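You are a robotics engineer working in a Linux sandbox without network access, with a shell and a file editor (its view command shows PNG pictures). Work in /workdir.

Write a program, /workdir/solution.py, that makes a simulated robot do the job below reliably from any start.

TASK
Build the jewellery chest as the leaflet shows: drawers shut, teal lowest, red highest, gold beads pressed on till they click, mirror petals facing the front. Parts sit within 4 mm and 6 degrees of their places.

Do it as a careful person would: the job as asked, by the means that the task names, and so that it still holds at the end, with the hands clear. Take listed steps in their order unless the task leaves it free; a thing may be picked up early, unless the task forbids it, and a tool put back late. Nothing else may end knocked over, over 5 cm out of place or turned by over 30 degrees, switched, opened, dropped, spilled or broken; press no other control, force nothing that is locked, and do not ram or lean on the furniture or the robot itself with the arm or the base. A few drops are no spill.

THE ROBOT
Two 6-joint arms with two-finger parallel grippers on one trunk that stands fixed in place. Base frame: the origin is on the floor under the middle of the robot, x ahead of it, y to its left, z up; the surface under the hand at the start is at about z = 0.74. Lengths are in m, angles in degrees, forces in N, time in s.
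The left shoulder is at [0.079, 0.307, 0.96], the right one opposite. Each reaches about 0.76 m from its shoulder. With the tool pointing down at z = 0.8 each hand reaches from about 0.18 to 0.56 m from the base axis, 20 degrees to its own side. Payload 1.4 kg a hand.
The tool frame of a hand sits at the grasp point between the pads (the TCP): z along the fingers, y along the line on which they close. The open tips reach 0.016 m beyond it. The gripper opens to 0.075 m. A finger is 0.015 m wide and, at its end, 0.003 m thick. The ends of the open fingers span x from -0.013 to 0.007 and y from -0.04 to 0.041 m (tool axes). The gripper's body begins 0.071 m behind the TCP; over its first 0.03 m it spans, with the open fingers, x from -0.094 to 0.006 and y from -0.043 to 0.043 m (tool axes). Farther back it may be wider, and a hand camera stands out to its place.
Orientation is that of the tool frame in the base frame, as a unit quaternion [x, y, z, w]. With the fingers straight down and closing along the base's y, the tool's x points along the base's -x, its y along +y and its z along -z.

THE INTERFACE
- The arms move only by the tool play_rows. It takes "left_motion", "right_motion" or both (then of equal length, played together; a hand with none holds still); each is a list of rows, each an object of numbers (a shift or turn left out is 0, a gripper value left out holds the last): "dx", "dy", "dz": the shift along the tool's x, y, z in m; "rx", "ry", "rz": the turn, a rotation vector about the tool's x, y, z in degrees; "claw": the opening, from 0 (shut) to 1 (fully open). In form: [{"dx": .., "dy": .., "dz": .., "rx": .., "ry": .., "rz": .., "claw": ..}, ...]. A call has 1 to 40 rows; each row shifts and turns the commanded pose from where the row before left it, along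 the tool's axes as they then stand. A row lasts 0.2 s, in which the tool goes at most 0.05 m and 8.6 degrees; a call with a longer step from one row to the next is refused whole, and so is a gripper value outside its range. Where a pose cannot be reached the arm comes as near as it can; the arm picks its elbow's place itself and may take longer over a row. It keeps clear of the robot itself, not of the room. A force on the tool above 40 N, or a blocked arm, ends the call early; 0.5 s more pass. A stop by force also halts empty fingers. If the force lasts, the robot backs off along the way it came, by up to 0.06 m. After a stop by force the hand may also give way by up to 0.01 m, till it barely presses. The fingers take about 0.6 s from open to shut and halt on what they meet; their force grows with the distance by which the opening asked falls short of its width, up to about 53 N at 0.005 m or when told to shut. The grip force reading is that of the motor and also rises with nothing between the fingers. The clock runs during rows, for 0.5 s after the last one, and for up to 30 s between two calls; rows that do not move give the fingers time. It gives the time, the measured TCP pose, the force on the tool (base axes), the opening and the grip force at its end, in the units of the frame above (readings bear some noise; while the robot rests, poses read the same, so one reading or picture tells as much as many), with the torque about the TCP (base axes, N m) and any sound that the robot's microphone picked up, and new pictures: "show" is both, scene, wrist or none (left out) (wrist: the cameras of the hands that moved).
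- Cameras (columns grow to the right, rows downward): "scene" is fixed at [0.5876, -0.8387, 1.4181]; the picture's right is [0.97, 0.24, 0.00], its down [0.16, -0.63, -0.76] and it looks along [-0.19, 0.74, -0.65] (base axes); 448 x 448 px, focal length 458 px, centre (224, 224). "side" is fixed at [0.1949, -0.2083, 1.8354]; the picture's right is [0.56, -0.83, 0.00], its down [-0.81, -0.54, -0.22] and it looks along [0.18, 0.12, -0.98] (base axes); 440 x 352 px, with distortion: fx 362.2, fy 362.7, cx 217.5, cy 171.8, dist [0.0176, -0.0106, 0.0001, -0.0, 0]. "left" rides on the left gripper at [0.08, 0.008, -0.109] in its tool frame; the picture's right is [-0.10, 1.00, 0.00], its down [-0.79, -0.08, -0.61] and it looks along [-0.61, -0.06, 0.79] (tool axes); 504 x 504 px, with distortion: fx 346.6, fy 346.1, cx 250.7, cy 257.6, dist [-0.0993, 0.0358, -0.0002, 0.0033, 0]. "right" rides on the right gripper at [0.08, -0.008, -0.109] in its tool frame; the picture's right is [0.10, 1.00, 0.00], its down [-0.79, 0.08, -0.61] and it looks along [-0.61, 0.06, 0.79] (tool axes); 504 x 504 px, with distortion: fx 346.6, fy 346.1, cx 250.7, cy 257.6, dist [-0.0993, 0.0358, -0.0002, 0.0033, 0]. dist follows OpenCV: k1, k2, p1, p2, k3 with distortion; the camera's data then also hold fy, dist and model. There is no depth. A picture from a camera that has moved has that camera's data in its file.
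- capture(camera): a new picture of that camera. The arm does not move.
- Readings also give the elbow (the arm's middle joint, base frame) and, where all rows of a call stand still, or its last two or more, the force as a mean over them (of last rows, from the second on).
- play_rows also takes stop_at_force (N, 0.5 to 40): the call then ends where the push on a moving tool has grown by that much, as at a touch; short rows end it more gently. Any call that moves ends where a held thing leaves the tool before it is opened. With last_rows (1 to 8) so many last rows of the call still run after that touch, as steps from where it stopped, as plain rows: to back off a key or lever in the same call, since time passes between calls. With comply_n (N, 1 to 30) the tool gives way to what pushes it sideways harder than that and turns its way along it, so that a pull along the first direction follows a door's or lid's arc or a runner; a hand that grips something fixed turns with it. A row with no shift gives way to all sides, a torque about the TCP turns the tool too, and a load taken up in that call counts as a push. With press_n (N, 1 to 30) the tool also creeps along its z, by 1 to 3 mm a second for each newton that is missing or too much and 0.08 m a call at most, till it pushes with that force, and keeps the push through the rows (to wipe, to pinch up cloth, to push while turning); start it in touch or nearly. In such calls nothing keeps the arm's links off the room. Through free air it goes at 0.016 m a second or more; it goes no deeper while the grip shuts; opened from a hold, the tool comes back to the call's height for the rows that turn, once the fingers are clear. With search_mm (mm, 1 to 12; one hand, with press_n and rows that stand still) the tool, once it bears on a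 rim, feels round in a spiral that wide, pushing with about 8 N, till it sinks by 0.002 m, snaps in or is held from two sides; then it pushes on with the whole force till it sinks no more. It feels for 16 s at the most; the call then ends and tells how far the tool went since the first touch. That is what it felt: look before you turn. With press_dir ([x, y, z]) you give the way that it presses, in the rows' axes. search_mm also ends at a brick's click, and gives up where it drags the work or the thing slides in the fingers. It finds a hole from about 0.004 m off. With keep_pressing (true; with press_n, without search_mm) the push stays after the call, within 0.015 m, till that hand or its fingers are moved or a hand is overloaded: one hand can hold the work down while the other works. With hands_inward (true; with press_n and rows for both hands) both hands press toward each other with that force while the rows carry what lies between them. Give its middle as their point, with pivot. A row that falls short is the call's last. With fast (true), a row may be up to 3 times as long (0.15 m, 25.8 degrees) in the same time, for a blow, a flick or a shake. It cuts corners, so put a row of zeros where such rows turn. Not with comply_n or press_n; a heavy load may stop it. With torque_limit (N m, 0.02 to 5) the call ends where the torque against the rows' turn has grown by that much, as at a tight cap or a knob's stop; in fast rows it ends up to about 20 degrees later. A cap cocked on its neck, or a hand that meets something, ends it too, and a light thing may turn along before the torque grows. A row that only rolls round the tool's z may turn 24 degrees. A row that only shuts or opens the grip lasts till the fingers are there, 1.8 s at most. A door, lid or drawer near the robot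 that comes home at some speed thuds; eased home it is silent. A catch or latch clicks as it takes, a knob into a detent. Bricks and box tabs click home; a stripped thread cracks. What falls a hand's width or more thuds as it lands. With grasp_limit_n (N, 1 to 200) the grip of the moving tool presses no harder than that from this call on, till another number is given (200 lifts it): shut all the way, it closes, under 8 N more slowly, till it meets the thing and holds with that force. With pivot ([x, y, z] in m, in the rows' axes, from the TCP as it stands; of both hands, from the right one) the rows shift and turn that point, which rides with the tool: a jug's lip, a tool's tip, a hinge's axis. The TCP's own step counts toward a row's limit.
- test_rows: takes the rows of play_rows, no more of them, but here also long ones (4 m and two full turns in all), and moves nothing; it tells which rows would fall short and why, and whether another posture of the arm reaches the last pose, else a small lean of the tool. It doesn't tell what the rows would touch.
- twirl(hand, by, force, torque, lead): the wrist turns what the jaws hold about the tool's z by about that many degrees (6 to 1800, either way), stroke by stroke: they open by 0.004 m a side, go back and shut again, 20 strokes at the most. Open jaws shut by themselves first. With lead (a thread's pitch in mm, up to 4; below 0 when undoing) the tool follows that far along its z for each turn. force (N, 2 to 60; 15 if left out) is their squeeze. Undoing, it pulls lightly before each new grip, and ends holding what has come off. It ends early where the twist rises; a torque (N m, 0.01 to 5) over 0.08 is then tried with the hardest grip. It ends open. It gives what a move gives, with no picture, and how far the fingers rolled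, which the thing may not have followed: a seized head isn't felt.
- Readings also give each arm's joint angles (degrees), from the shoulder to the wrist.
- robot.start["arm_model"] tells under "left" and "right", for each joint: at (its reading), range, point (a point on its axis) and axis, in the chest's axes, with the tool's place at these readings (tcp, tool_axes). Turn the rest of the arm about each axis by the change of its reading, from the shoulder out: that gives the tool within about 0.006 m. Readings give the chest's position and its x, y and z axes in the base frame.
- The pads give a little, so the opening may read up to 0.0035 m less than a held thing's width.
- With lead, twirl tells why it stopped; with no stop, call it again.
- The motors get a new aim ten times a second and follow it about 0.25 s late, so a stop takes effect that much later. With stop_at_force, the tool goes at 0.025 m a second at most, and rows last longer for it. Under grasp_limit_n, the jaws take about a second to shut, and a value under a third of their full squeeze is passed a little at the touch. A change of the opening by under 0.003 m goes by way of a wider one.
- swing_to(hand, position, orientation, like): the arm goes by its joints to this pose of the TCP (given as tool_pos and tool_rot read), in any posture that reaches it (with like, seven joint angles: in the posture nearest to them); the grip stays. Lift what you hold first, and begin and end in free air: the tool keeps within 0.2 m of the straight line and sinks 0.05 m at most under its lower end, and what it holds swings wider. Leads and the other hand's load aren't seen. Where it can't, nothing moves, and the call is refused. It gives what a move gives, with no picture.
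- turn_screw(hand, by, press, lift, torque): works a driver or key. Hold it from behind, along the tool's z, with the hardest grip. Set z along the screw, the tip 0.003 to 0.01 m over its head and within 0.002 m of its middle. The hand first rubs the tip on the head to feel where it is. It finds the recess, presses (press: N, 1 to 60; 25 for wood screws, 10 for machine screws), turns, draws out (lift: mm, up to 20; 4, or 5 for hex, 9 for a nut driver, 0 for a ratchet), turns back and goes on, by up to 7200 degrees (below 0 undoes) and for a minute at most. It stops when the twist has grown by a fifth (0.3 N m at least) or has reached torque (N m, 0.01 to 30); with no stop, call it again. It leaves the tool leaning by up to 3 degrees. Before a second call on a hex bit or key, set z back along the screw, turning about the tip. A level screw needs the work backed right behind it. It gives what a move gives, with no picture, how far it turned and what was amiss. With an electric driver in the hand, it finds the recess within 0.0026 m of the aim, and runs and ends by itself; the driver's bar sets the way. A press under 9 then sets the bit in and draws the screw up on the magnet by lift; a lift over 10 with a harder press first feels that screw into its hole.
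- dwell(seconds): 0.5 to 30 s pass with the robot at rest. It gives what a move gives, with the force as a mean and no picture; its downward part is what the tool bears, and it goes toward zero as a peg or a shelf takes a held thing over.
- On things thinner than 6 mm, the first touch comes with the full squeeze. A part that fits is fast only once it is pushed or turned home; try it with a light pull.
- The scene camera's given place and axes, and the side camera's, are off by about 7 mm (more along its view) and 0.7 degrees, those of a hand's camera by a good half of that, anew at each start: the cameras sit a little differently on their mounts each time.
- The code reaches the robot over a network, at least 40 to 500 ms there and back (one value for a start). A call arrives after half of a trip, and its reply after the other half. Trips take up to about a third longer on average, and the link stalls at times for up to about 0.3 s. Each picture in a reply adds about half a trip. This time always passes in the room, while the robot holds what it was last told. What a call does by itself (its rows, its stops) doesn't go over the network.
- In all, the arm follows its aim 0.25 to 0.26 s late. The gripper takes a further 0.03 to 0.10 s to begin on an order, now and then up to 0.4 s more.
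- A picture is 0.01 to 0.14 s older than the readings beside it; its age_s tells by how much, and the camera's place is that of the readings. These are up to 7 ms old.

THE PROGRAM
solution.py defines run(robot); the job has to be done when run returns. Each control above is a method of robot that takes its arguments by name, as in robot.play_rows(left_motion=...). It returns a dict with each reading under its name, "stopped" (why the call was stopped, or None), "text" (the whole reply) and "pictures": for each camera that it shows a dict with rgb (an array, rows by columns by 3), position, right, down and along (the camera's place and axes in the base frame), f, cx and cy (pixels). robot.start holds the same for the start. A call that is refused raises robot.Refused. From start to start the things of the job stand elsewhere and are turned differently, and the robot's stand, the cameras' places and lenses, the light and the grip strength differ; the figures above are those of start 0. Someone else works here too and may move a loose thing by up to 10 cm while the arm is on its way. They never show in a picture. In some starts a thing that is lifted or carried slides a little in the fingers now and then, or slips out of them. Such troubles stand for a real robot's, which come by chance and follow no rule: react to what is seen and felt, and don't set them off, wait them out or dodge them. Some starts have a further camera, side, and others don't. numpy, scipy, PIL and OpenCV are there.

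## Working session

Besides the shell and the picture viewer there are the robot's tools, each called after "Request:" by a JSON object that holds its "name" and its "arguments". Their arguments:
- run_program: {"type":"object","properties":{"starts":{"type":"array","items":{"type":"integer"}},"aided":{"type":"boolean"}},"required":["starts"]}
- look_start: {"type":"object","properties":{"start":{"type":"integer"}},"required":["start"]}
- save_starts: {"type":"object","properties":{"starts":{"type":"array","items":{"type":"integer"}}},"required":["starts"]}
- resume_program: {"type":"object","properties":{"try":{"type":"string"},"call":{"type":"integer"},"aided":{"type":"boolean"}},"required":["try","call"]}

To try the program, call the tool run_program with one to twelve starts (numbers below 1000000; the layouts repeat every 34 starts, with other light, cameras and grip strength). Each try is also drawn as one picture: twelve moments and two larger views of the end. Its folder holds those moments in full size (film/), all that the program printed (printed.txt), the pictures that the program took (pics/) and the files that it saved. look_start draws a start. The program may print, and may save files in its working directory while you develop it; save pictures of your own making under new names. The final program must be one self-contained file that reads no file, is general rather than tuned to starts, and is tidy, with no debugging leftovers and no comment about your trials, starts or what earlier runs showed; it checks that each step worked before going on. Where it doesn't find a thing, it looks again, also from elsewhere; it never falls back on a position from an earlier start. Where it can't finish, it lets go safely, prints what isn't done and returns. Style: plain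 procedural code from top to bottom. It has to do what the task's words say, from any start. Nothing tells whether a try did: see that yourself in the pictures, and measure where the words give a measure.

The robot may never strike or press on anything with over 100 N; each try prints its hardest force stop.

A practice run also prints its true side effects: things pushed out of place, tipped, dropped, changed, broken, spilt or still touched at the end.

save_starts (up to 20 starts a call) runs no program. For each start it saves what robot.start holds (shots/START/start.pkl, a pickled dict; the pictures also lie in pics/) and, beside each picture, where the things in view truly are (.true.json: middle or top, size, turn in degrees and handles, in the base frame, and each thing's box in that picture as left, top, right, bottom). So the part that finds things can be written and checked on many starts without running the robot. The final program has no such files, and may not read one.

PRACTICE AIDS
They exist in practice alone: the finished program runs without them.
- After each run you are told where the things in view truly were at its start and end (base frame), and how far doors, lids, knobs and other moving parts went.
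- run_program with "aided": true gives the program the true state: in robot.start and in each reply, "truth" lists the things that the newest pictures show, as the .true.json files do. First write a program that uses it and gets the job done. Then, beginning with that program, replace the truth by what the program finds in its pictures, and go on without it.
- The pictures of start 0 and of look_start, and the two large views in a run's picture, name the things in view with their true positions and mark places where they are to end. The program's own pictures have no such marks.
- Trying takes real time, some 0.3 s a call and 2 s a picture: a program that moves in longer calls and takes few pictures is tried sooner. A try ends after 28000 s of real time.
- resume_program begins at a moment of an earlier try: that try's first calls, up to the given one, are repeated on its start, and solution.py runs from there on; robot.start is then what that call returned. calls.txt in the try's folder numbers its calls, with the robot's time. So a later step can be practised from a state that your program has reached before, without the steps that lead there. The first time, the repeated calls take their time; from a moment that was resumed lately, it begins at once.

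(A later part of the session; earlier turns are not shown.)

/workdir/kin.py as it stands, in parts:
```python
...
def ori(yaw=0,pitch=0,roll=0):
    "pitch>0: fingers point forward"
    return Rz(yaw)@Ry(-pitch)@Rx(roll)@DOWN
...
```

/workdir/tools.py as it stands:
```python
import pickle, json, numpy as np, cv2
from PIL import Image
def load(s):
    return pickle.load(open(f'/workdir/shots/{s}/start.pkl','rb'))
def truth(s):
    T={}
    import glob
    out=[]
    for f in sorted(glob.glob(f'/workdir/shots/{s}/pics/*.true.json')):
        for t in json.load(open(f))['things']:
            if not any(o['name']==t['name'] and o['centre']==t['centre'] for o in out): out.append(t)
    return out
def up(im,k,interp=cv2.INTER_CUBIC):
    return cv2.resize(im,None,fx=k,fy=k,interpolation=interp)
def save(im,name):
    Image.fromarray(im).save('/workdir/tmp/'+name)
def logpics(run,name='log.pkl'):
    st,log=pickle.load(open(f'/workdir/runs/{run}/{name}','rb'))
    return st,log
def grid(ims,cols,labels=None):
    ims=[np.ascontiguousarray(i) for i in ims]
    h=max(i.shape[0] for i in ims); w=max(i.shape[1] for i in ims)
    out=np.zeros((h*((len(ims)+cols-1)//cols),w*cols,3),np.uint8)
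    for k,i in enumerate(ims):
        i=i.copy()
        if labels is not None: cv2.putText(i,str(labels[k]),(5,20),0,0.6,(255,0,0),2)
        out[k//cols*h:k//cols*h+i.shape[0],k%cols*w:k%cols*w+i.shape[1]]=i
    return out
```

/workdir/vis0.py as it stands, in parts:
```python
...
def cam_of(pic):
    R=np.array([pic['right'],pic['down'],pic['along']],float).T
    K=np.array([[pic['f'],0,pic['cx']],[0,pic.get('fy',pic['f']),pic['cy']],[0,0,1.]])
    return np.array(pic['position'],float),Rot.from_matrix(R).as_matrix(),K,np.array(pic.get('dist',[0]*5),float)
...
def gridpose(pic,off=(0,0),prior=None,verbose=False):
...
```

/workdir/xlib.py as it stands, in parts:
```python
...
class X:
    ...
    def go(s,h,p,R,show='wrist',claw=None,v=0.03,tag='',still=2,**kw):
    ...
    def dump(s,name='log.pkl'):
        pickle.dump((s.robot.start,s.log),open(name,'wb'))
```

View /workdir/tmp/a.png

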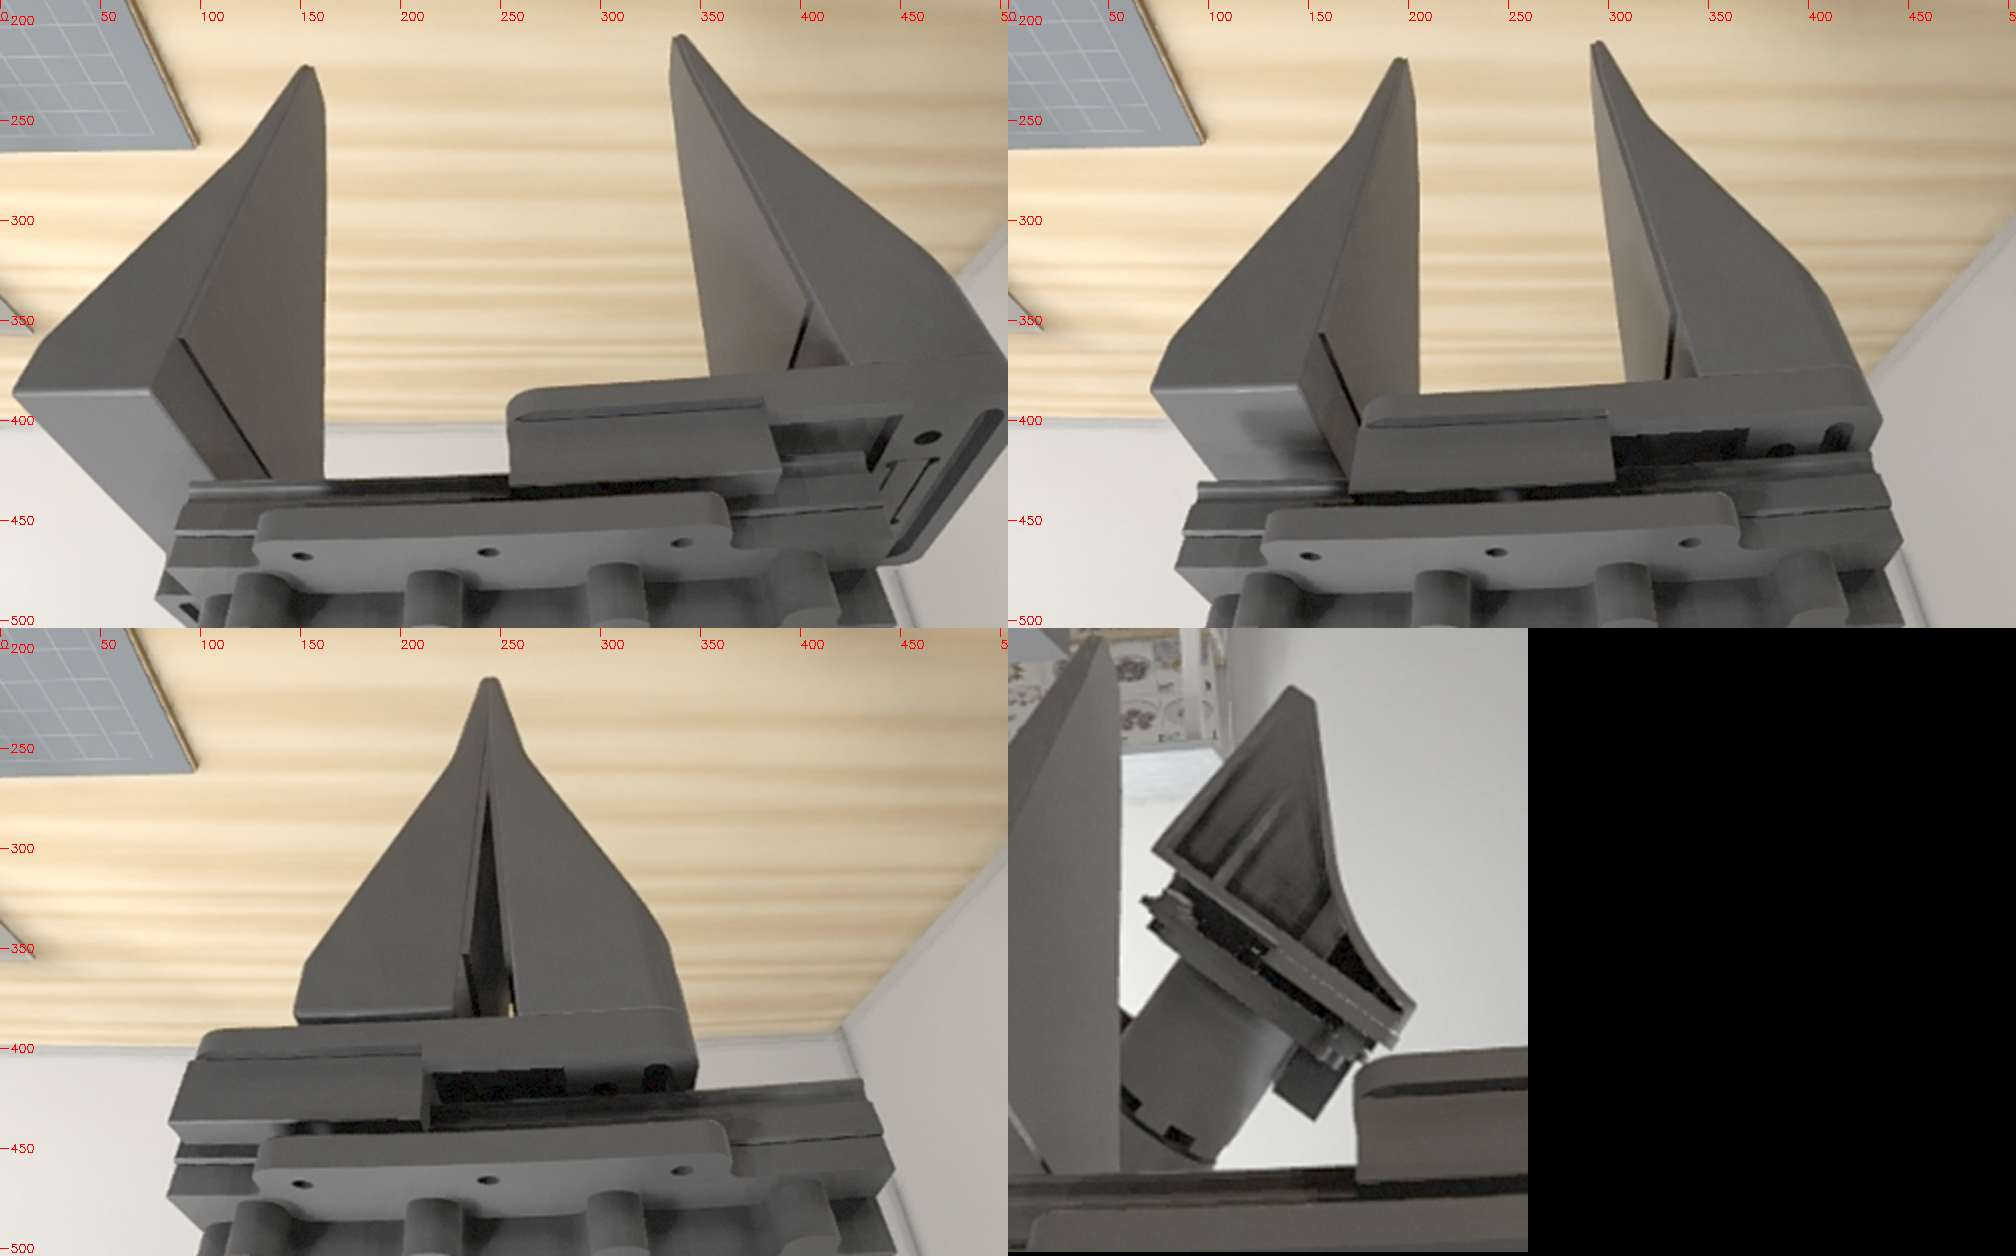

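```bash
cd /workdir; cat > solution.py <<'E'
import sys,time; sys.path.insert(0,'/workdir')
from xlib import *
def run(robot):
    x=X(robot); go=x.go; st=robot.start
    _,log=pickle.load(open('/workdir/runs/006_start0/log.pkl','rb'))
    h='left'; rep=x.rep; x.rep=lambda *a:None
    for i in (38,39,56,57,58,59,60):
        go(h,*log[i][2],still=4,tag=f'{i}')
        if i in (39,57,58,60):
            for k in range(3): go(h,*log[i][2],still=4,tag=f'{i}+')
    go(h,[.35,.35,.98],ori(),show='none')
    x.rep=rep
    h='right'
    go(h,[.39,-.15,.80],ori(0,10),claw=0,still=4,tag='above')
    go(h,[.39,-.15,.74],ori(0,10),v=.004,still=0,stop_at_force=5,tag='touch')
    print(x.r['text'])
    go(h,x.cmd[h][0]+[0,0,.02],x.cmd[h][1],still=4,tag='up')
    r=robot.swing_to(hand=h,position=[.39,-.15,.80],orientation=list(Rot.from_matrix(ori(0,10)).as_quat())); x.cmd[h]=(np.array([.39,-.15,.80]),ori(0,10))
    go(h,[.39,-.15,.755],ori(0,10),v=.01,still=3,tag='press')
    go(h,[.39,-.15,.750],ori(0,10),v=.01,still=3,tag='press')
    go(h,[.39,-.15,.745],ori(0,10),v=.01,still=3,tag='press')
    go(h,[.39,-.15,.740],ori(0,10),v=.01,still=3,tag='press')
    go(h,[.39,-.15,.77],ori(0,10),v=.01,still=3,tag='up')
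    for k in range(9):
        go(h,[.435+.005*k,-.15,.77],ori(0,10),v=.01,still=3,tag='push')
    go(h,[.40,-.15,.80],ori(0,10),v=.01,still=3,tag='up')
    x.dump()
E
cp solution.py tmp/exp4.py
```

```text
(no output)
```

Request:
{"name": "run_program", "arguments": {"starts": [0]}}

```text
start 0: the program ran to its end; ended at 75 s after 39 calls; force stops 0; side effects: none; picture: runs/007_start0/film.png
truly, at the start (base frame, m): chest side panel middle [0.53, -0.018, 0.816], turned 0.0 degrees; chest side panel middle [0.53, 0.04, 0.816], turned 0.0 degrees; chest back panel middle [0.53, 0.101, 0.816], turned 0.0 degrees; marble chest top middle [0.409, 0.253, 0.759], turned -28.0 degrees; teal chest drawer middle [0.403, -0.315, 0.765], turned -90.0 degrees; purple chest drawer middle [0.533, -0.315, 0.765], turned -90.0 degrees; red chest drawer middle [0.533, -0.445, 0.765], turned -90.0 degrees; tall crest petal middle [0.391, -0.016, 0.791], turned 0.0 degrees; short crest petal middle [0.39, 0.042, 0.779], turned 0.0 degrees; short crest petal middle [0.39, 0.1, 0.779], turned 0.0 degrees; gold drawer bead middle [0.395, -0.415, 0.755], turned -90.0 degrees; gold drawer bead middle [0.389, -0.456, 0.755], turned -72.0 degrees; gold drawer bead middle [0.395, -0.515, 0.755], turned -90.0 degrees; grey project board middle [0.455, -0.15, 0.753], turned -90.0 degrees; marble chest plinth middle [0.503, -0.15, 0.759], turned -90.0 degrees
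truly, at the end (base frame, m): chest side panel middle [0.53, -0.018, 0.816], turned 0.0 degrees; chest side panel middle [0.53, 0.04, 0.816], turned 0.0 degrees; chest back panel middle [0.53, 0.101, 0.816], turned 0.0 degrees; marble chest top middle [0.409, 0.253, 0.759], turned -28.0 degrees; teal chest drawer middle [0.403, -0.315, 0.765], turned -90.0 degrees; purple chest drawer middle [0.533, -0.315, 0.765], turned -90.0 degrees; red chest drawer middle [0.533, -0.445, 0.765], turned -90.0 degrees; tall crest petal middle [0.391, -0.016, 0.791], turned 0.0 degrees; short crest petal middle [0.39, 0.042, 0.779], turned 0.0 degrees; short crest petal middle [0.39, 0.1, 0.779], turned 0.0 degrees; gold drawer bead middle [0.395, -0.415, 0.755], turned -90.0 degrees; gold drawer bead middle [0.389, -0.456, 0.755], turned -72.0 degrees; gold drawer bead middle [0.395, -0.515, 0.755], turned -90.0 degrees; grey project board middle [0.455, -0.15, 0.753], turned -90.0 degrees; marble chest plinth middle [0.504, -0.15, 0.759], turned -90.0 degrees; chest leaflet middle [0.755, -0.167, 0.873], turned -94.0 degrees
8.5, 30.0, 93.7, 23.1] None []
23 press right t 52.2 cmd [ 0.39  -0.15   0.755] err [ 1.3  1.2 11. ] [0.2 0.  0. ] F [-0.8, 0.0, 6.7] gap 0.0 q [23.5, 35.5, 0.0, 108.9, 26.2, 93.8, 23.1] None []
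24 press right t 53.6 cmd [ 0.39 -0.15  0.75] err [ 1.3  1.  15.6] [0.2 0.  0. ] F [-1.1, -1.2, 8.8] gap 0.0 q [23.5, 35.6, 0.0, 108.9, 26.1, 93.8, 23.1] None []
25 press right t 55.0 cmd [ 0.39  -0.15   0.745] err [ 1.1  1.1 20. ] [0.2 0.  0.1] F [-2.1, -1.7, 12.2] gap 0.0 q [23.5, 35.7, 0.0, 109.0, 26.1, 93.8, 23.1] None []
26 press right t 56.4 cmd [ 0.39 -0.15  0.74] err [ 1.2  0.9 24.6] [0.2 0.  0.1] F [-2.4, -1.5, 13.8] gap 0.0 q [23.5, 35.7, 0.0, 109.0, 26.0, 93.8, 23.1] None []
27 up right t 58.4 cmd [ 0.39 -0.15  0.77] err [-0.5 -0.4 -1.7] [0.1 0.2 0.1] F [0.6, -0.7, -1.0] gap 0.0 q [23.4, 35.2, 0.0, 108.9, 27.0, 93.7, 23.1] None []
28 push right t 60.6 cmd [ 0.435 -0.15   0.77 ] err [-1.6  0.7  0.6] [-0.1  0.2  0.2] F [-2.1, 0.1, 1.4] gap 0.0 q [21.2, 41.9, 0.0, 96.0, 33.0, 93.6, 20.8] None []
29 push right t 62.0 cmd [ 0.44 -0.15  0.77] err [-6.1  0.4  0.9] [-0.4  1.2  0.2] F [-2.9, 0.2, 1.3] gap 0.0 q [21.1, 42.7, 0.0, 94.5, 34.7, 93.4, 20.6] None []
30 push right t 63.5 cmd [ 0.445 -0.15   0.77 ] err [-11.   -0.1   1.1] [-0.5  2.1  0.3] F [-2.3, -0.1, 1.5] gap 0.0 q [21.0, 43.4, 0.0, 93.2, 36.2, 93.2, 20.4] None []
31 push right t 64.9 cmd [ 0.45 -0.15  0.77] err [-15.8  -0.4   1.2] [-0.5  3.1  0.5] F [-3.5, 0.2, 0.9] gap 0.0 q [20.8, 44.2, 0.0, 91.6, 37.9, 92.9, 20.1] None []
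32 push right t 66.3 cmd [ 0.455 -0.15   0.77 ] err [-20.6  -0.6   1.4] [-0.7  4.2  0.6] F [-4.3, 0.2, 2.5] gap 0.0 q [20.7, 45.1, 0.0, 90.1, 39.6, 92.7, 20.0] None []
33 push right t 67.7 cmd [ 0.46 -0.15  0.77] err [-25.4  -0.8   1.5] [-0.9  5.   0.7] F [-5.5, 0.5, 1.7] gap 0.0 q [20.6, 45.8, 0.0, 88.8, 40.9, 92.5, 19.8] None []
34 push right t 69.1 cmd [ 0.465 -0.15   0.77 ] err [-30.2  -1.    1.6] [-1.   6.2  0.8] F [-6.3, -0.1, 2.8] gap 0.0 q [20.5, 46.9, 0.0, 86.9, 43.0, 92.2, 19.6] None []
35 push right t 70.5 cmd [ 0.47 -0.15  0.77] err [-35.   -1.2   1.8] [-1.1  7.2  0.9] F [-5.5, -0.1, 2.0] gap 0.0 q [20.4, 47.8, 0.0, 85.3, 44.7, 91.9, 19.3] None []
36 push right t 71.9 cmd [ 0.475 -0.15   0.77 ] err [-39.7  -1.3   1.8] [-1.2  8.4  0.9] F [-7.4, 0.0, 3.3] gap 0.0 q [20.2, 48.8, 0.0, 83.5, 46.5, 91.6, 19.2] None []
37 up right t 75.0 cmd [ 0.4  -0.15  0.8 ] err [-0.6 -1.2 -2. ] [0.1 0.7 0.2] F [0.4, 0.0, -0.4] gap 0.0 q [22.7, 33.1, 0.0, 104.0, 34.3, 93.5, 22.2] None []
```

```bash
cd /workdir; grep -v '^left\|^right\|^chest' runs/007_start0/printed.txt | cut -c1-330 | head -8; cat > tmp/t4.py <<'E'
import sys; sys.path.insert(0,'/workdir')
from tools import *; from vis0 import *
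np.set_printoptions(suppress=True,precision=2,linewidth=200)
st,log=logpics('007_start0')
for i,(h,tag,(p,R),r) in enumerate(log):
    if h not in r['pictures']: continue
    pic=r['pictures'][h]; c0,R0,K,_=cam_of(pic)
    c,Rc,inf=gridpose(pic,(.01,.01))
    print(tag,r['t'],'read-cmd',(np.array(r[h+'_tool_pos'])-p)*1000,'true-read',(c-c0)*1000,np.degrees(Rot.from_matrix(Rc@R0.T).as_rotvec()),r[h+'_joint angles'][1:5],'F',r.get(h+'_mean force'),round(inf['inl']/inf['n'],2))
E
python3 tmp/t4.py
```

```text
20 above right t 44.5 cmd [ 0.39 -0.15  0.8 ] err [-1.2 -1.3  1.4] [0.4 0.5 0.2] F [-1.1, -0.9, 0.4] gap 0.0 q [23.2, 30.7, 0.0, 107.1, 33.2, 93.3, 22.8] None []
21 touch right t 47.6 cmd [ 0.39 -0.15  0.74] err [ 1.3  0.8 26.7] [ 0.6 -0.2  0. ] F [1.6, 0.9, -0.3] gap 0.0 q [23.4, 35.3, 0.0, 109.2, 26.0, 93.5, 23.0] stopped in row 12 (right hand): the force on the tool changed by as much as was asked; the commanded pose now lies on the row's line, as far along as the tool got ["stopped i
t: 47.6
stopped in row 12 (right hand): the force on the tool changed by as much as was asked; the commanded pose now lies on the row's line, as far along as the tool got
22 up right t 49.2 cmd [ 0.3913 -0.1492  0.7867] err [-4.8 -1.4 -4.3] [-0.7  0.9  0.2] F [0.3, -1.0, -0.3] gap 0.0 q [23.5, 33.0, 0.0, 108.5, 30.0, 93.7, 23.1] None []
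23 press right t 52.2 cmd [ 0.39  -0.15   0.755] err [ 1.3  1.2 11. ] [0.2 0.  0. ] F [-0.8, 0.0, 6.7] gap 0.0 q [23.5, 35.5, 0.0, 108.9, 26.2, 93.8, 23.1] None []
24 press right t 53.6 cmd [ 0.39 -0.15  0.75] err [ 1.3  1.  15.6] [0.2 0.  0. ] F [-1.1, -1.2, 8.8] gap 0.0 q [23.5, 35.6, 0.0, 108.9, 26.1, 93.8, 23.1] None []
25 press right t 55.0 cmd [ 0.39  -0.15   0.745] err [ 1.1  1.1 20. ] [0.2 0.  0.1] F [-2.1, -1.7, 12.2] gap 0.0 q [23.5, 35.7, 0.0, 109.0, 26.1, 93.8, 23.1] None []
38 4.3 read-cmd [0.47 1.18 0.01] true-read [ 5.47 -8.73 -4.65] [-3.21 -2.82  5.55] [34.9, 0.0, 69.3, 63.0] F [-1.9, 1.78, -1.01] 0.97
39 7.9 read-cmd [ 0.34 -1.61  1.21] true-read [18.97 49.17  0.3 ] [-12.35  -4.61  -0.46] [40.4, 0.0, 54.0, 61.3] F [-3.19, 1.14, -1.21] 0.9
39+ 9.5 read-cmd [ 0.34 -1.61  1.21] true-read [ 37.55  43.81 -14.61] [-11.55  -9.14  -0.45] [40.4, 0.0, 54.0, 61.3] F [-1.69, 0.43, -0.59] 0.92
39+ 11.1 read-cmd [ 0.44 -1.61  1.31] true-read [38.22 51.96 -2.71] [-12.78  -4.99  -0.75] [40.4, 0.0, 54.0, 61.3] F [-1.48, 0.63, -0.54] 0.92
39+ 12.8 read-cmd [ 0.44 -1.61  1.31] true-read [19.22 25.02 -9.39] [-8.84 -8.54  1.37] [40.4, 0.0, 54.0, 61.3] F [-1.66, 0.37, -0.51] 0.94
56 14.8 read-cmd [ 0.9   2.29 -2.61] true-read [ 2.63 -7.26  2.15] [-3.91 -4.61  4.84] [32.5, 0.0, 76.7, 45.4] F [2.41, -0.76, 0.69] 0.91
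57 17.6 read-cmd [ -2.89   4.82 -12.81] true-read [-0.12  5.23 18.12] [ -7.39 -10.4    5.44] [60.9, 0.0, 25.0, 83.7] F [2.59, -1.52, 0.17] 0.9
57+ 19.2 read-cmd [-0.09  2.92 -8.11] true-read [ 5.38 -5.98 -9.6 ] [-3.11 -3.8   5.47] [60.1, 0.0, 25.3, 82.7] F [4.1, -2.21, 0.99] 0.96
57+ 20.8 read-cmd [-0.39  3.02 -8.61] true-read [  4.93  -5.68 -10.13] [-3.03 -3.7   5.47] [60.1, 0.0, 25.4, 82.7] F [4.15, -1.99, 0.91] 0.97
57+ 22.4 read-cmd [-0.49  3.02 -8.51] true-read [  4.82  -5.66 -10.11] [-3.03 -3.71  5.47] [60.1, 0.0, 25.5, 82.7] F [3.91, -2.31, 0.94] 0.97
58 24.2 read-cmd [-1.99 -0.28 -8.01] true-read [  1.98  -6.67 -10.8 ] [-2.94 -3.56  5.16] [63.9, 0.0, 16.9, 87.2] F [0.21, -0.26, -0.38] 0.97
58+ 25.8 read-cmd [-2.09 -0.08 -8.11] true-read [  2.22  -6.26 -10.79] [-2.96 -3.61  5.17] [63.6, 0.0, 17.4, 87.0] F [0.92, -1.09, -0.46] 0.97
58+ 27.4 read-cmd [-2.09  0.02 -8.11] true-read [  2.18  -6.29 -10.76] [-2.96 -3.61  5.18] [63.6, 0.0, 17.5, 86.9] F [0.94, -0.58, -0.34] 0.97
58+ 29.1 read-cmd [-2.09  0.02 -8.01] true-read [  2.2   -6.2  -10.81] [-2.96 -3.61  5.18] [63.6, 0.0, 17.5, 86.9] F [0.9, -0.85, -0.17] 0.96
59 30.6 read-cmd [2.31 0.62 5.09] true-read [  6.29   6.03 -32.36] [0.07 1.7  5.4 ] [51.3, 0.0, 40.2, 72.5] F [-2.44, 2.0, -0.78] 0.97
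60 33.2 read-cmd [ -6.83   3.3  -13.21] true-read [  6.24   3.99 -27.18] [0.37 3.59 4.78] [28.5, 0.0, 76.7, 47.1] F [-0.54, 0.13, -0.91] 0.97
60+ 35.1 read-cmd [ -4.93   2.4  -10.01] true-read [-11.59  -8.78  -0.31] [-3.75 -2.36  4.64] [28.5, 0.0, 76.2, 47.1] F [-2.04, 0.82, -1.65] 0.93
60+ 36.7 read-cmd [-4.73  2.3  -9.71] true-read [ 8.33 -8.83 -0.26] [-3.75 -2.36  4.64] [28.5, 0.0, 76.2, 47.1] F [-1.71, 0.74, -1.69] 0.92
60+ 38.3 read-cmd [-4.63  2.3  -9.51] true-read [ 8.39 -8.7  -0.31] [-3.76 -2.36  4.64] [28.5, 0.0, 76.1, 47.1] F [-1.77, 0.64, -1.62] 0.93
above 44.5 read-cmd [-1.2 -1.3  1.4] true-read [ 8.51 -2.62  4.64] [-2.88  1.35 -1.04] [30.7, 0.0, 107.1, 33.2] F [-1.56, -0.93, 0.12] 0.99
touch 47.6 read-cmd [ 1.3  0.8 26.7] true-read [ 8.84 -2.83  4.53] [-2.93  1.38 -1.  ] [35.3, 0.0, 109.2, 26.0] F None 0.98
up 49.2 read-cmd [-4.8 -1.4 -4.3] true-read [ 8.77 -2.89  4.26] [-2.9   1.36 -0.99] [33.0, 0.0, 108.5, 30.0] F [-0.05, -0.15, -0.76] 0.98
press 52.2 read-cmd [ 1.3  1.2 11. ] true-read [ 8.65 -2.78  5.3 ] [-2.88  1.34 -0.97] [35.5, 0.0, 108.9, 26.2] F [-0.48, -0.62, 6.95] 0.98
press 53.6 read-cmd [ 1.3  1.  15.6] true-read [ 8.55 -2.59  5.68] [-2.87  1.33 -0.93] [35.6, 0.0, 108.9, 26.1] F [-2.52, -0.93, 8.49] 0.98
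press 55.0 read-cmd [ 1.1  1.1 20. ] true-read [ 8.83 -2.89  6.16] [-2.87  1.31 -0.96] [35.7, 0.0, 109.0, 26.1] F [-2.0, -1.13, 12.09] 0.98
press 56.4 read-cmd [ 1.2  0.9 24.6] true-read [ 8.72 -2.73  6.54] [-2.87  1.3  -0.93] [35.7, 0.0, 109.0, 26.0] F [-2.63, -1.02, 14.86] 0.98
up 58.4 read-cmd [-0.5 -0.4 -1.7] true-read [ 8.62 -2.18  4.33] [-2.91  1.4  -0.88] [35.2, 0.0, 108.9, 27.0] F [0.7, 0.75, -0.8] 0.99
push 60.6 read-cmd [-1.6  0.7  0.6] true-read [ 8.07 -0.76  4.98] [-2.84  1.48 -0.78] [41.9, 0.0, 96.0, 33.0] F [-2.86, -0.75, 0.86] 0.96
push 62.0 read-cmd [-6.1  0.4  0.9] true-read [ 8.05 -0.44  5.14] [-2.85  1.52 -0.71] [42.7, 0.0, 94.5, 34.7] F [-3.26, -0.21, 0.96] 0.97
push 63.5 read-cmd [-11.   -0.1   1.1] true-read [ 8.14 -0.33  5.35] [-2.82  1.58 -0.68] [43.4, 0.0, 93.2, 36.2] F [-3.67, -0.2, 1.04] 0.97
push 64.9 read-cmd [-15.8  -0.4   1.2] true-read [ 8.06 -0.49  5.32] [-2.8   1.6  -0.63] [44.2, 0.0, 91.6, 37.9] F [-4.74, -0.55, 1.97] 0.96
push 66.3 read-cmd [-20.6  -0.6   1.4] true-read [ 8.01 -0.04  5.58] [-2.79  1.65 -0.6 ] [45.1, 0.0, 90.1, 39.6] F [-5.23, -0.31, 1.9] 0.96
push 67.7 read-cmd [-25.4  -0.8   1.5] true-read [7.97 0.18 5.77] [-2.8   1.71 -0.56] [45.8, 0.0, 88.8, 40.9] F [-5.8, -0.16, 2.08] 0.96
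push 69.1 read-cmd [-30.2  -1.    1.6] true-read [8.02 0.58 6.14] [-2.8   1.75 -0.5 ] [46.9, 0.0, 86.9, 43.0] F [-6.87, -0.21, 2.92] 0.97
push 70.5 read-cmd [-35.   -1.2   1.8] true-read [8.27 0.59 6.16] [-2.82  1.78 -0.44] [47.8, 0.0, 85.3, 44.7] F [-6.87, -0.15, 2.66] 0.97
push 71.9 read-cmd [-39.7  -1.3   1.8] true-read [8.23 0.36 6.49] [-2.79  1.83 -0.41] [48.8, 0.0, 83.5, 46.5] F [-8.03, -0.03, 3.02] 0.97
up 75.0 read-cmd [-0.6 -1.2 -2. ] true-read [ 8.59 -2.62  4.21] [-2.86  1.42 -1.  ] [33.1, 0.0, 104.0, 34.3] F [1.44, 0.4, -0.36] 0.98
```

```bash
cd /workdir; cat > tmp/t5.py <<'E'
import sys; sys.path.insert(0,'/workdir')
from tools import *; from vis0 import *
st,log=logpics('007_start0')
ims=[];lab=[]
for i in (1,6,7,14,15,16):
    h,tag,_,r=log[i]; pic=r['pictures'][h]
    c,Rc,inf=gridpose(pic,(.01,.01)); im=pic['rgb'].copy()
    for (u,v),e in zip(inf['uv'],inf['e']): im[int(round(v)),int(round(u))]=(0,255,0) if abs(e)<1 else (255,0,0)
    ims.append(im[:330]); lab.append(f"{tag} {inf['n']} age {pic['age_s']}")
save(grid(ims,3,lab),'a.png')
E
python3 tmp/t5.py; sed -n 5,9p runs/007_start0/calls.txt
```

```text
5 12.8 s play_rows
6 14.8 s play_rows
7 17.6 s play_rows
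8 19.2 s play_rows
9 20.8 s play_rows
```

View /workdir/tmp/a.png

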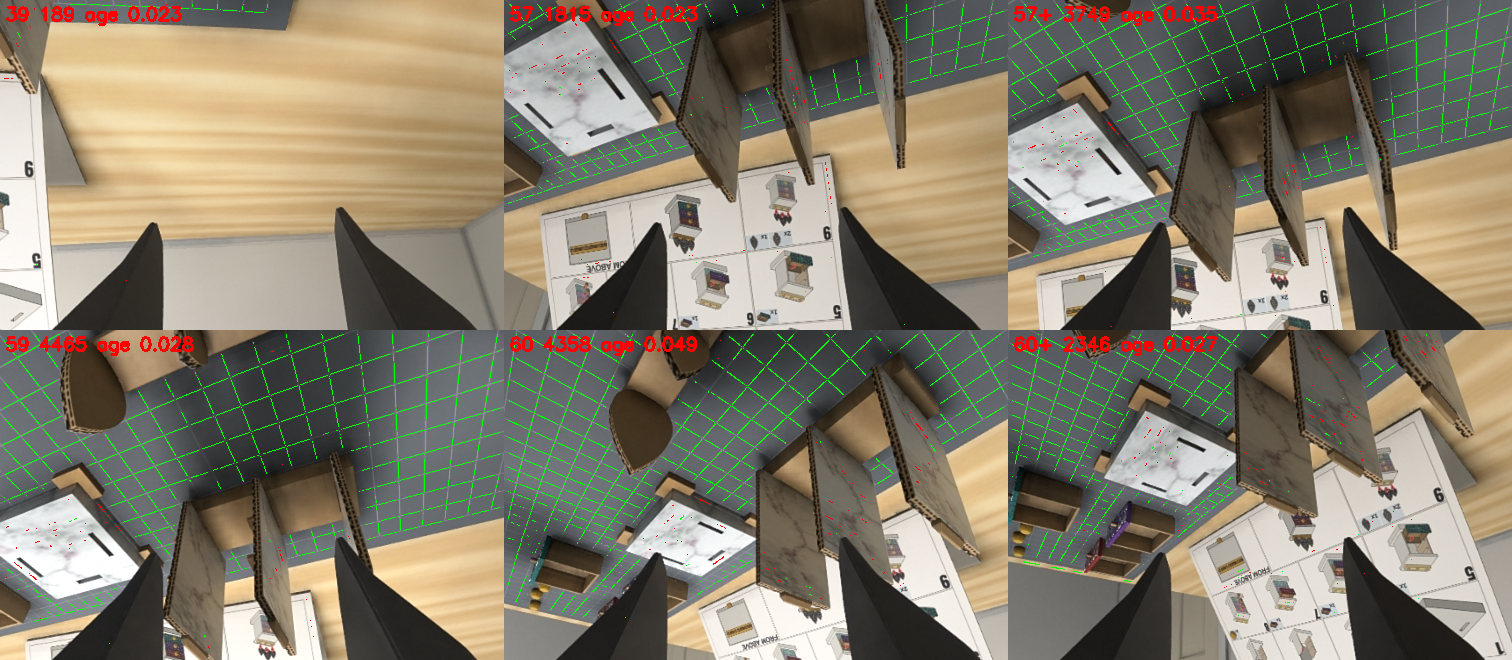

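```bash
cd /workdir; cat > solution.py <<'E'
import sys,time; sys.path.insert(0,'/workdir')
from xlib import *
from vis0 import *
np.set_printoptions(suppress=True,precision=1,linewidth=200)
def run(robot):
    x=X(robot); go=x.go; st=robot.start
    _,log=pickle.load(open('/workdir/runs/006_start0/log.pkl','rb'))
    h='left'; x.rep=lambda *a:None
    def show(tag,r,pic=None):
        s=f"{tag} {r.get('t')} {r.get(h+'_joint angles')} {(np.array(r[h+'_tool_pos'])-x.cmd[h][0])*1000 if 't' in r else ''}"
        if pic is not None:
            c0,R0,K,_=cam_of(pic); c,Rc,inf=gridpose(pic,(.01,.01))
            s+=f" | cam {c0*1000} {(c-c0)*1000} {np.degrees(Rot.from_matrix(Rc@R0.T).as_rotvec())}"
        print(s)
    go(h,*log[38][2],show='none')
    for mode in (0,1,2):
        go(h,*log[56][2],show='none')
        for i in (57,60):
            if mode==0:
                r=go(h,*log[i][2],still=0,show='none'); show(f'{i} move',r)
                for k in range(3): r=robot.play_rows(left_motion=[{}]); show('  zero',r)
            if mode==1:
                r=go(h,*log[i][2],still=4,show='wrist'); show(f'{i} move',r,r['pictures'][h])
                for k in range(3): r=robot.capture(camera=h); show('  cap',r,r['pictures'][h])
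            if mode==2:
                r=go(h,*log[i][2],still=4,show='wrist',v=.012); show(f'{i} slow',r,r['pictures'][h])
                r=robot.dwell(seconds=.5); show('  dwell',r)
                r=robot.capture(camera=h); show('  cap',r,r['pictures'][h])
E
cp solution.py tmp/exp5.py
```

```text
(no output)
```

Request:
{"name": "run_program", "arguments": {"starts": [0]}}

```text
start 0: the program ran to its end; ended at 39 s after 26 calls; force stops 0; side effects: none; picture: runs/008_start0/film.png
truly, at the start (base frame, m): chest side panel middle [0.53, -0.018, 0.816], turned 0.0 degrees; chest side panel middle [0.53, 0.04, 0.816], turned 0.0 degrees; chest back panel middle [0.53, 0.101, 0.816], turned 0.0 degrees; marble chest top middle [0.409, 0.253, 0.759], turned -28.0 degrees; teal chest drawer middle [0.403, -0.315, 0.765], turned -90.0 degrees; purple chest drawer middle [0.533, -0.315, 0.765], turned -90.0 degrees; red chest drawer middle [0.533, -0.445, 0.765], turned -90.0 degrees; tall crest petal middle [0.391, -0.016, 0.791], turned 0.0 degrees; short crest petal middle [0.39, 0.042, 0.779], turned 0.0 degrees; short crest petal middle [0.39, 0.1, 0.779], turned 0.0 degrees; gold drawer bead middle [0.395, -0.415, 0.755], turned -90.0 degrees; gold drawer bead middle [0.389, -0.456, 0.755], turned -72.0 degrees; gold drawer bead middle [0.395, -0.515, 0.755], turned -90.0 degrees; grey project board middle [0.455, -0.15, 0.753], turned -90.0 degrees; marble chest plinth middle [0.503, -0.15, 0.759], turned -90.0 degrees
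truly, at the end (base frame, m): chest side panel middle [0.53, -0.018, 0.816], turned 0.0 degrees; chest side panel middle [0.53, 0.04, 0.816], turned 0.0 degrees; chest back panel middle [0.53, 0.101, 0.816], turned 0.0 degrees; marble chest top middle [0.409, 0.253, 0.759], turned -28.0 degrees; teal chest drawer middle [0.403, -0.315, 0.765], turned -90.0 degrees; purple chest drawer middle [0.533, -0.315, 0.765], turned -90.0 degrees; red chest drawer middle [0.533, -0.445, 0.765], turned -90.0 degrees; tall crest petal middle [0.391, -0.016, 0.791], turned 0.0 degrees; short crest petal middle [0.39, 0.042, 0.779], turned 0.0 degrees; short crest petal middle [0.39, 0.1, 0.779], turned 0.0 degrees; gold drawer bead middle [0.395, -0.415, 0.755], turned -90.0 degrees; gold drawer bead middle [0.389, -0.456, 0.755], turned -72.0 degrees; gold drawer bead middle [0.395, -0.515, 0.755], turned -90.0 degrees; grey project board middle [0.455, -0.15, 0.753], turned -90.0 degrees; marble chest plinth middle [0.503, -0.15, 0.759], turned -90.0 degrees; chest leaflet middle [0.755, -0.167, 0.873], turned -94.0 degrees
57 move 9.5 [30.7, 58.8, 0.0, 26.9, 81.8, 92.1, 10.4] [-0.1  2.1 -3.6]
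  zero 10.2 [30.9, 61.0, 0.0, 24.1, 84.2, 92.2, 10.2] [ -3.5   3.1 -10.7]
  zero 11.0 [30.8, 60.6, 0.0, 23.6, 83.5, 92.2, 10.2] [ 0.4  1.2 -4.9]
  zero 11.8 [30.8, 60.6, 0.0, 23.6, 83.5, 92.2, 10.2] [ 0.5  1.1 -4.8]
60 move 13.8 [30.1, 26.2, 0.0, 76.6, 45.0, 79.8, -18.0] [0. 0. 0.]
  zero 14.6 [30.1, 27.9, 0.0, 76.4, 46.0, 79.8, -18.0] [ -2.1   1.5 -14.3]
  zero 15.4 [30.1, 27.9, 0.0, 76.3, 45.9, 79.8, -18.0] [ -1.8   1.4 -14. ]
  zero 16.1 [30.1, 27.9, 0.0, 75.9, 45.9, 79.8, -18.0] [ -0.3   0.4 -11.3]
57 move 22.1 [30.6, 66.6, 0.0, 15.6, 88.7, 92.3, 10.2] [ -2.7   5.  -21.6] | cam [ 394.3   87.6 1008.4] [ 6.6  2.1 22.8] [ -7.7 -10.9   5.5]
  cap None None  | cam [ 394.    87.8 1012.9] [ 7.2  1.8 23.7] [ -8.4 -11.7   5.5]
  cap None None  | cam [ 395.5   86.8 1011.9] [ 5.7  2.8 20.1] [ -7.9 -10.8   5.4]
  cap None None  | cam [ 395.7   86.7 1011.8] [ 2.6  4.1 14.9] [-7.  -9.7  5.4]
60 move 25.5 [29.9, 29.2, 0.0, 73.7, 47.9, 79.9, -18.5] [ 1.7 -0.6 -1.8] | cam [ 396.9  147.3 1018.3] [  4.1   5.3 -34. ] [-0.2  3.2  4.7]
  cap None None  | cam [ 396.9  147.4 1014.5] [  5.3   4.4 -31.2] [0.3 3.8 4.7]
  cap None None  | cam [ 395.5  148.1 1015.3] [-11.4   2.7 -25.7] [-0.1  3.1  4.7]
  cap None None  | cam [ 395.   148.3 1015.2] [ -6.7   0.1 -19.9] [-1.   1.8  4.7]
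57 slow 33.2 [30.8, 65.8, 0.0, 16.8, 88.4, 92.4, 10.0] [ -4.3   4.3 -19.9] | cam [ 392.9   87.5 1010.1] [ 4.6  2.9 22.3] [ -7.9 -11.1   5.4]
  dwell 34.5 [30.8, 65.2, 0.0, 16.8, 87.6, 92.4, 10.0] [ -0.7   2.6 -14.5]
  cap None None  | cam [ 394.2   86.5 1013.2] [-2.8  7.  10.9] [-6.9 -9.5  5.4]
60 slow 37.1 [30.1, 29.2, 0.0, 73.4, 48.2, 80.1, -18.1] [ 1.3 -1.3 -1.3] | cam [ 395.9  146.5 1018.9] [ -6.   -8.9 -41.7] [0.5 4.1 4.8]
  dwell 38.5 [30.1, 29.7, 0.0, 73.4, 49.1, 80.1, -18.1] [-2.1  1.  -6.4]
  cap None None  | cam [ 393.8  147.6 1016.7] [ -8.7   1.2 -22.9] [-0.6  2.4  4.7]
```

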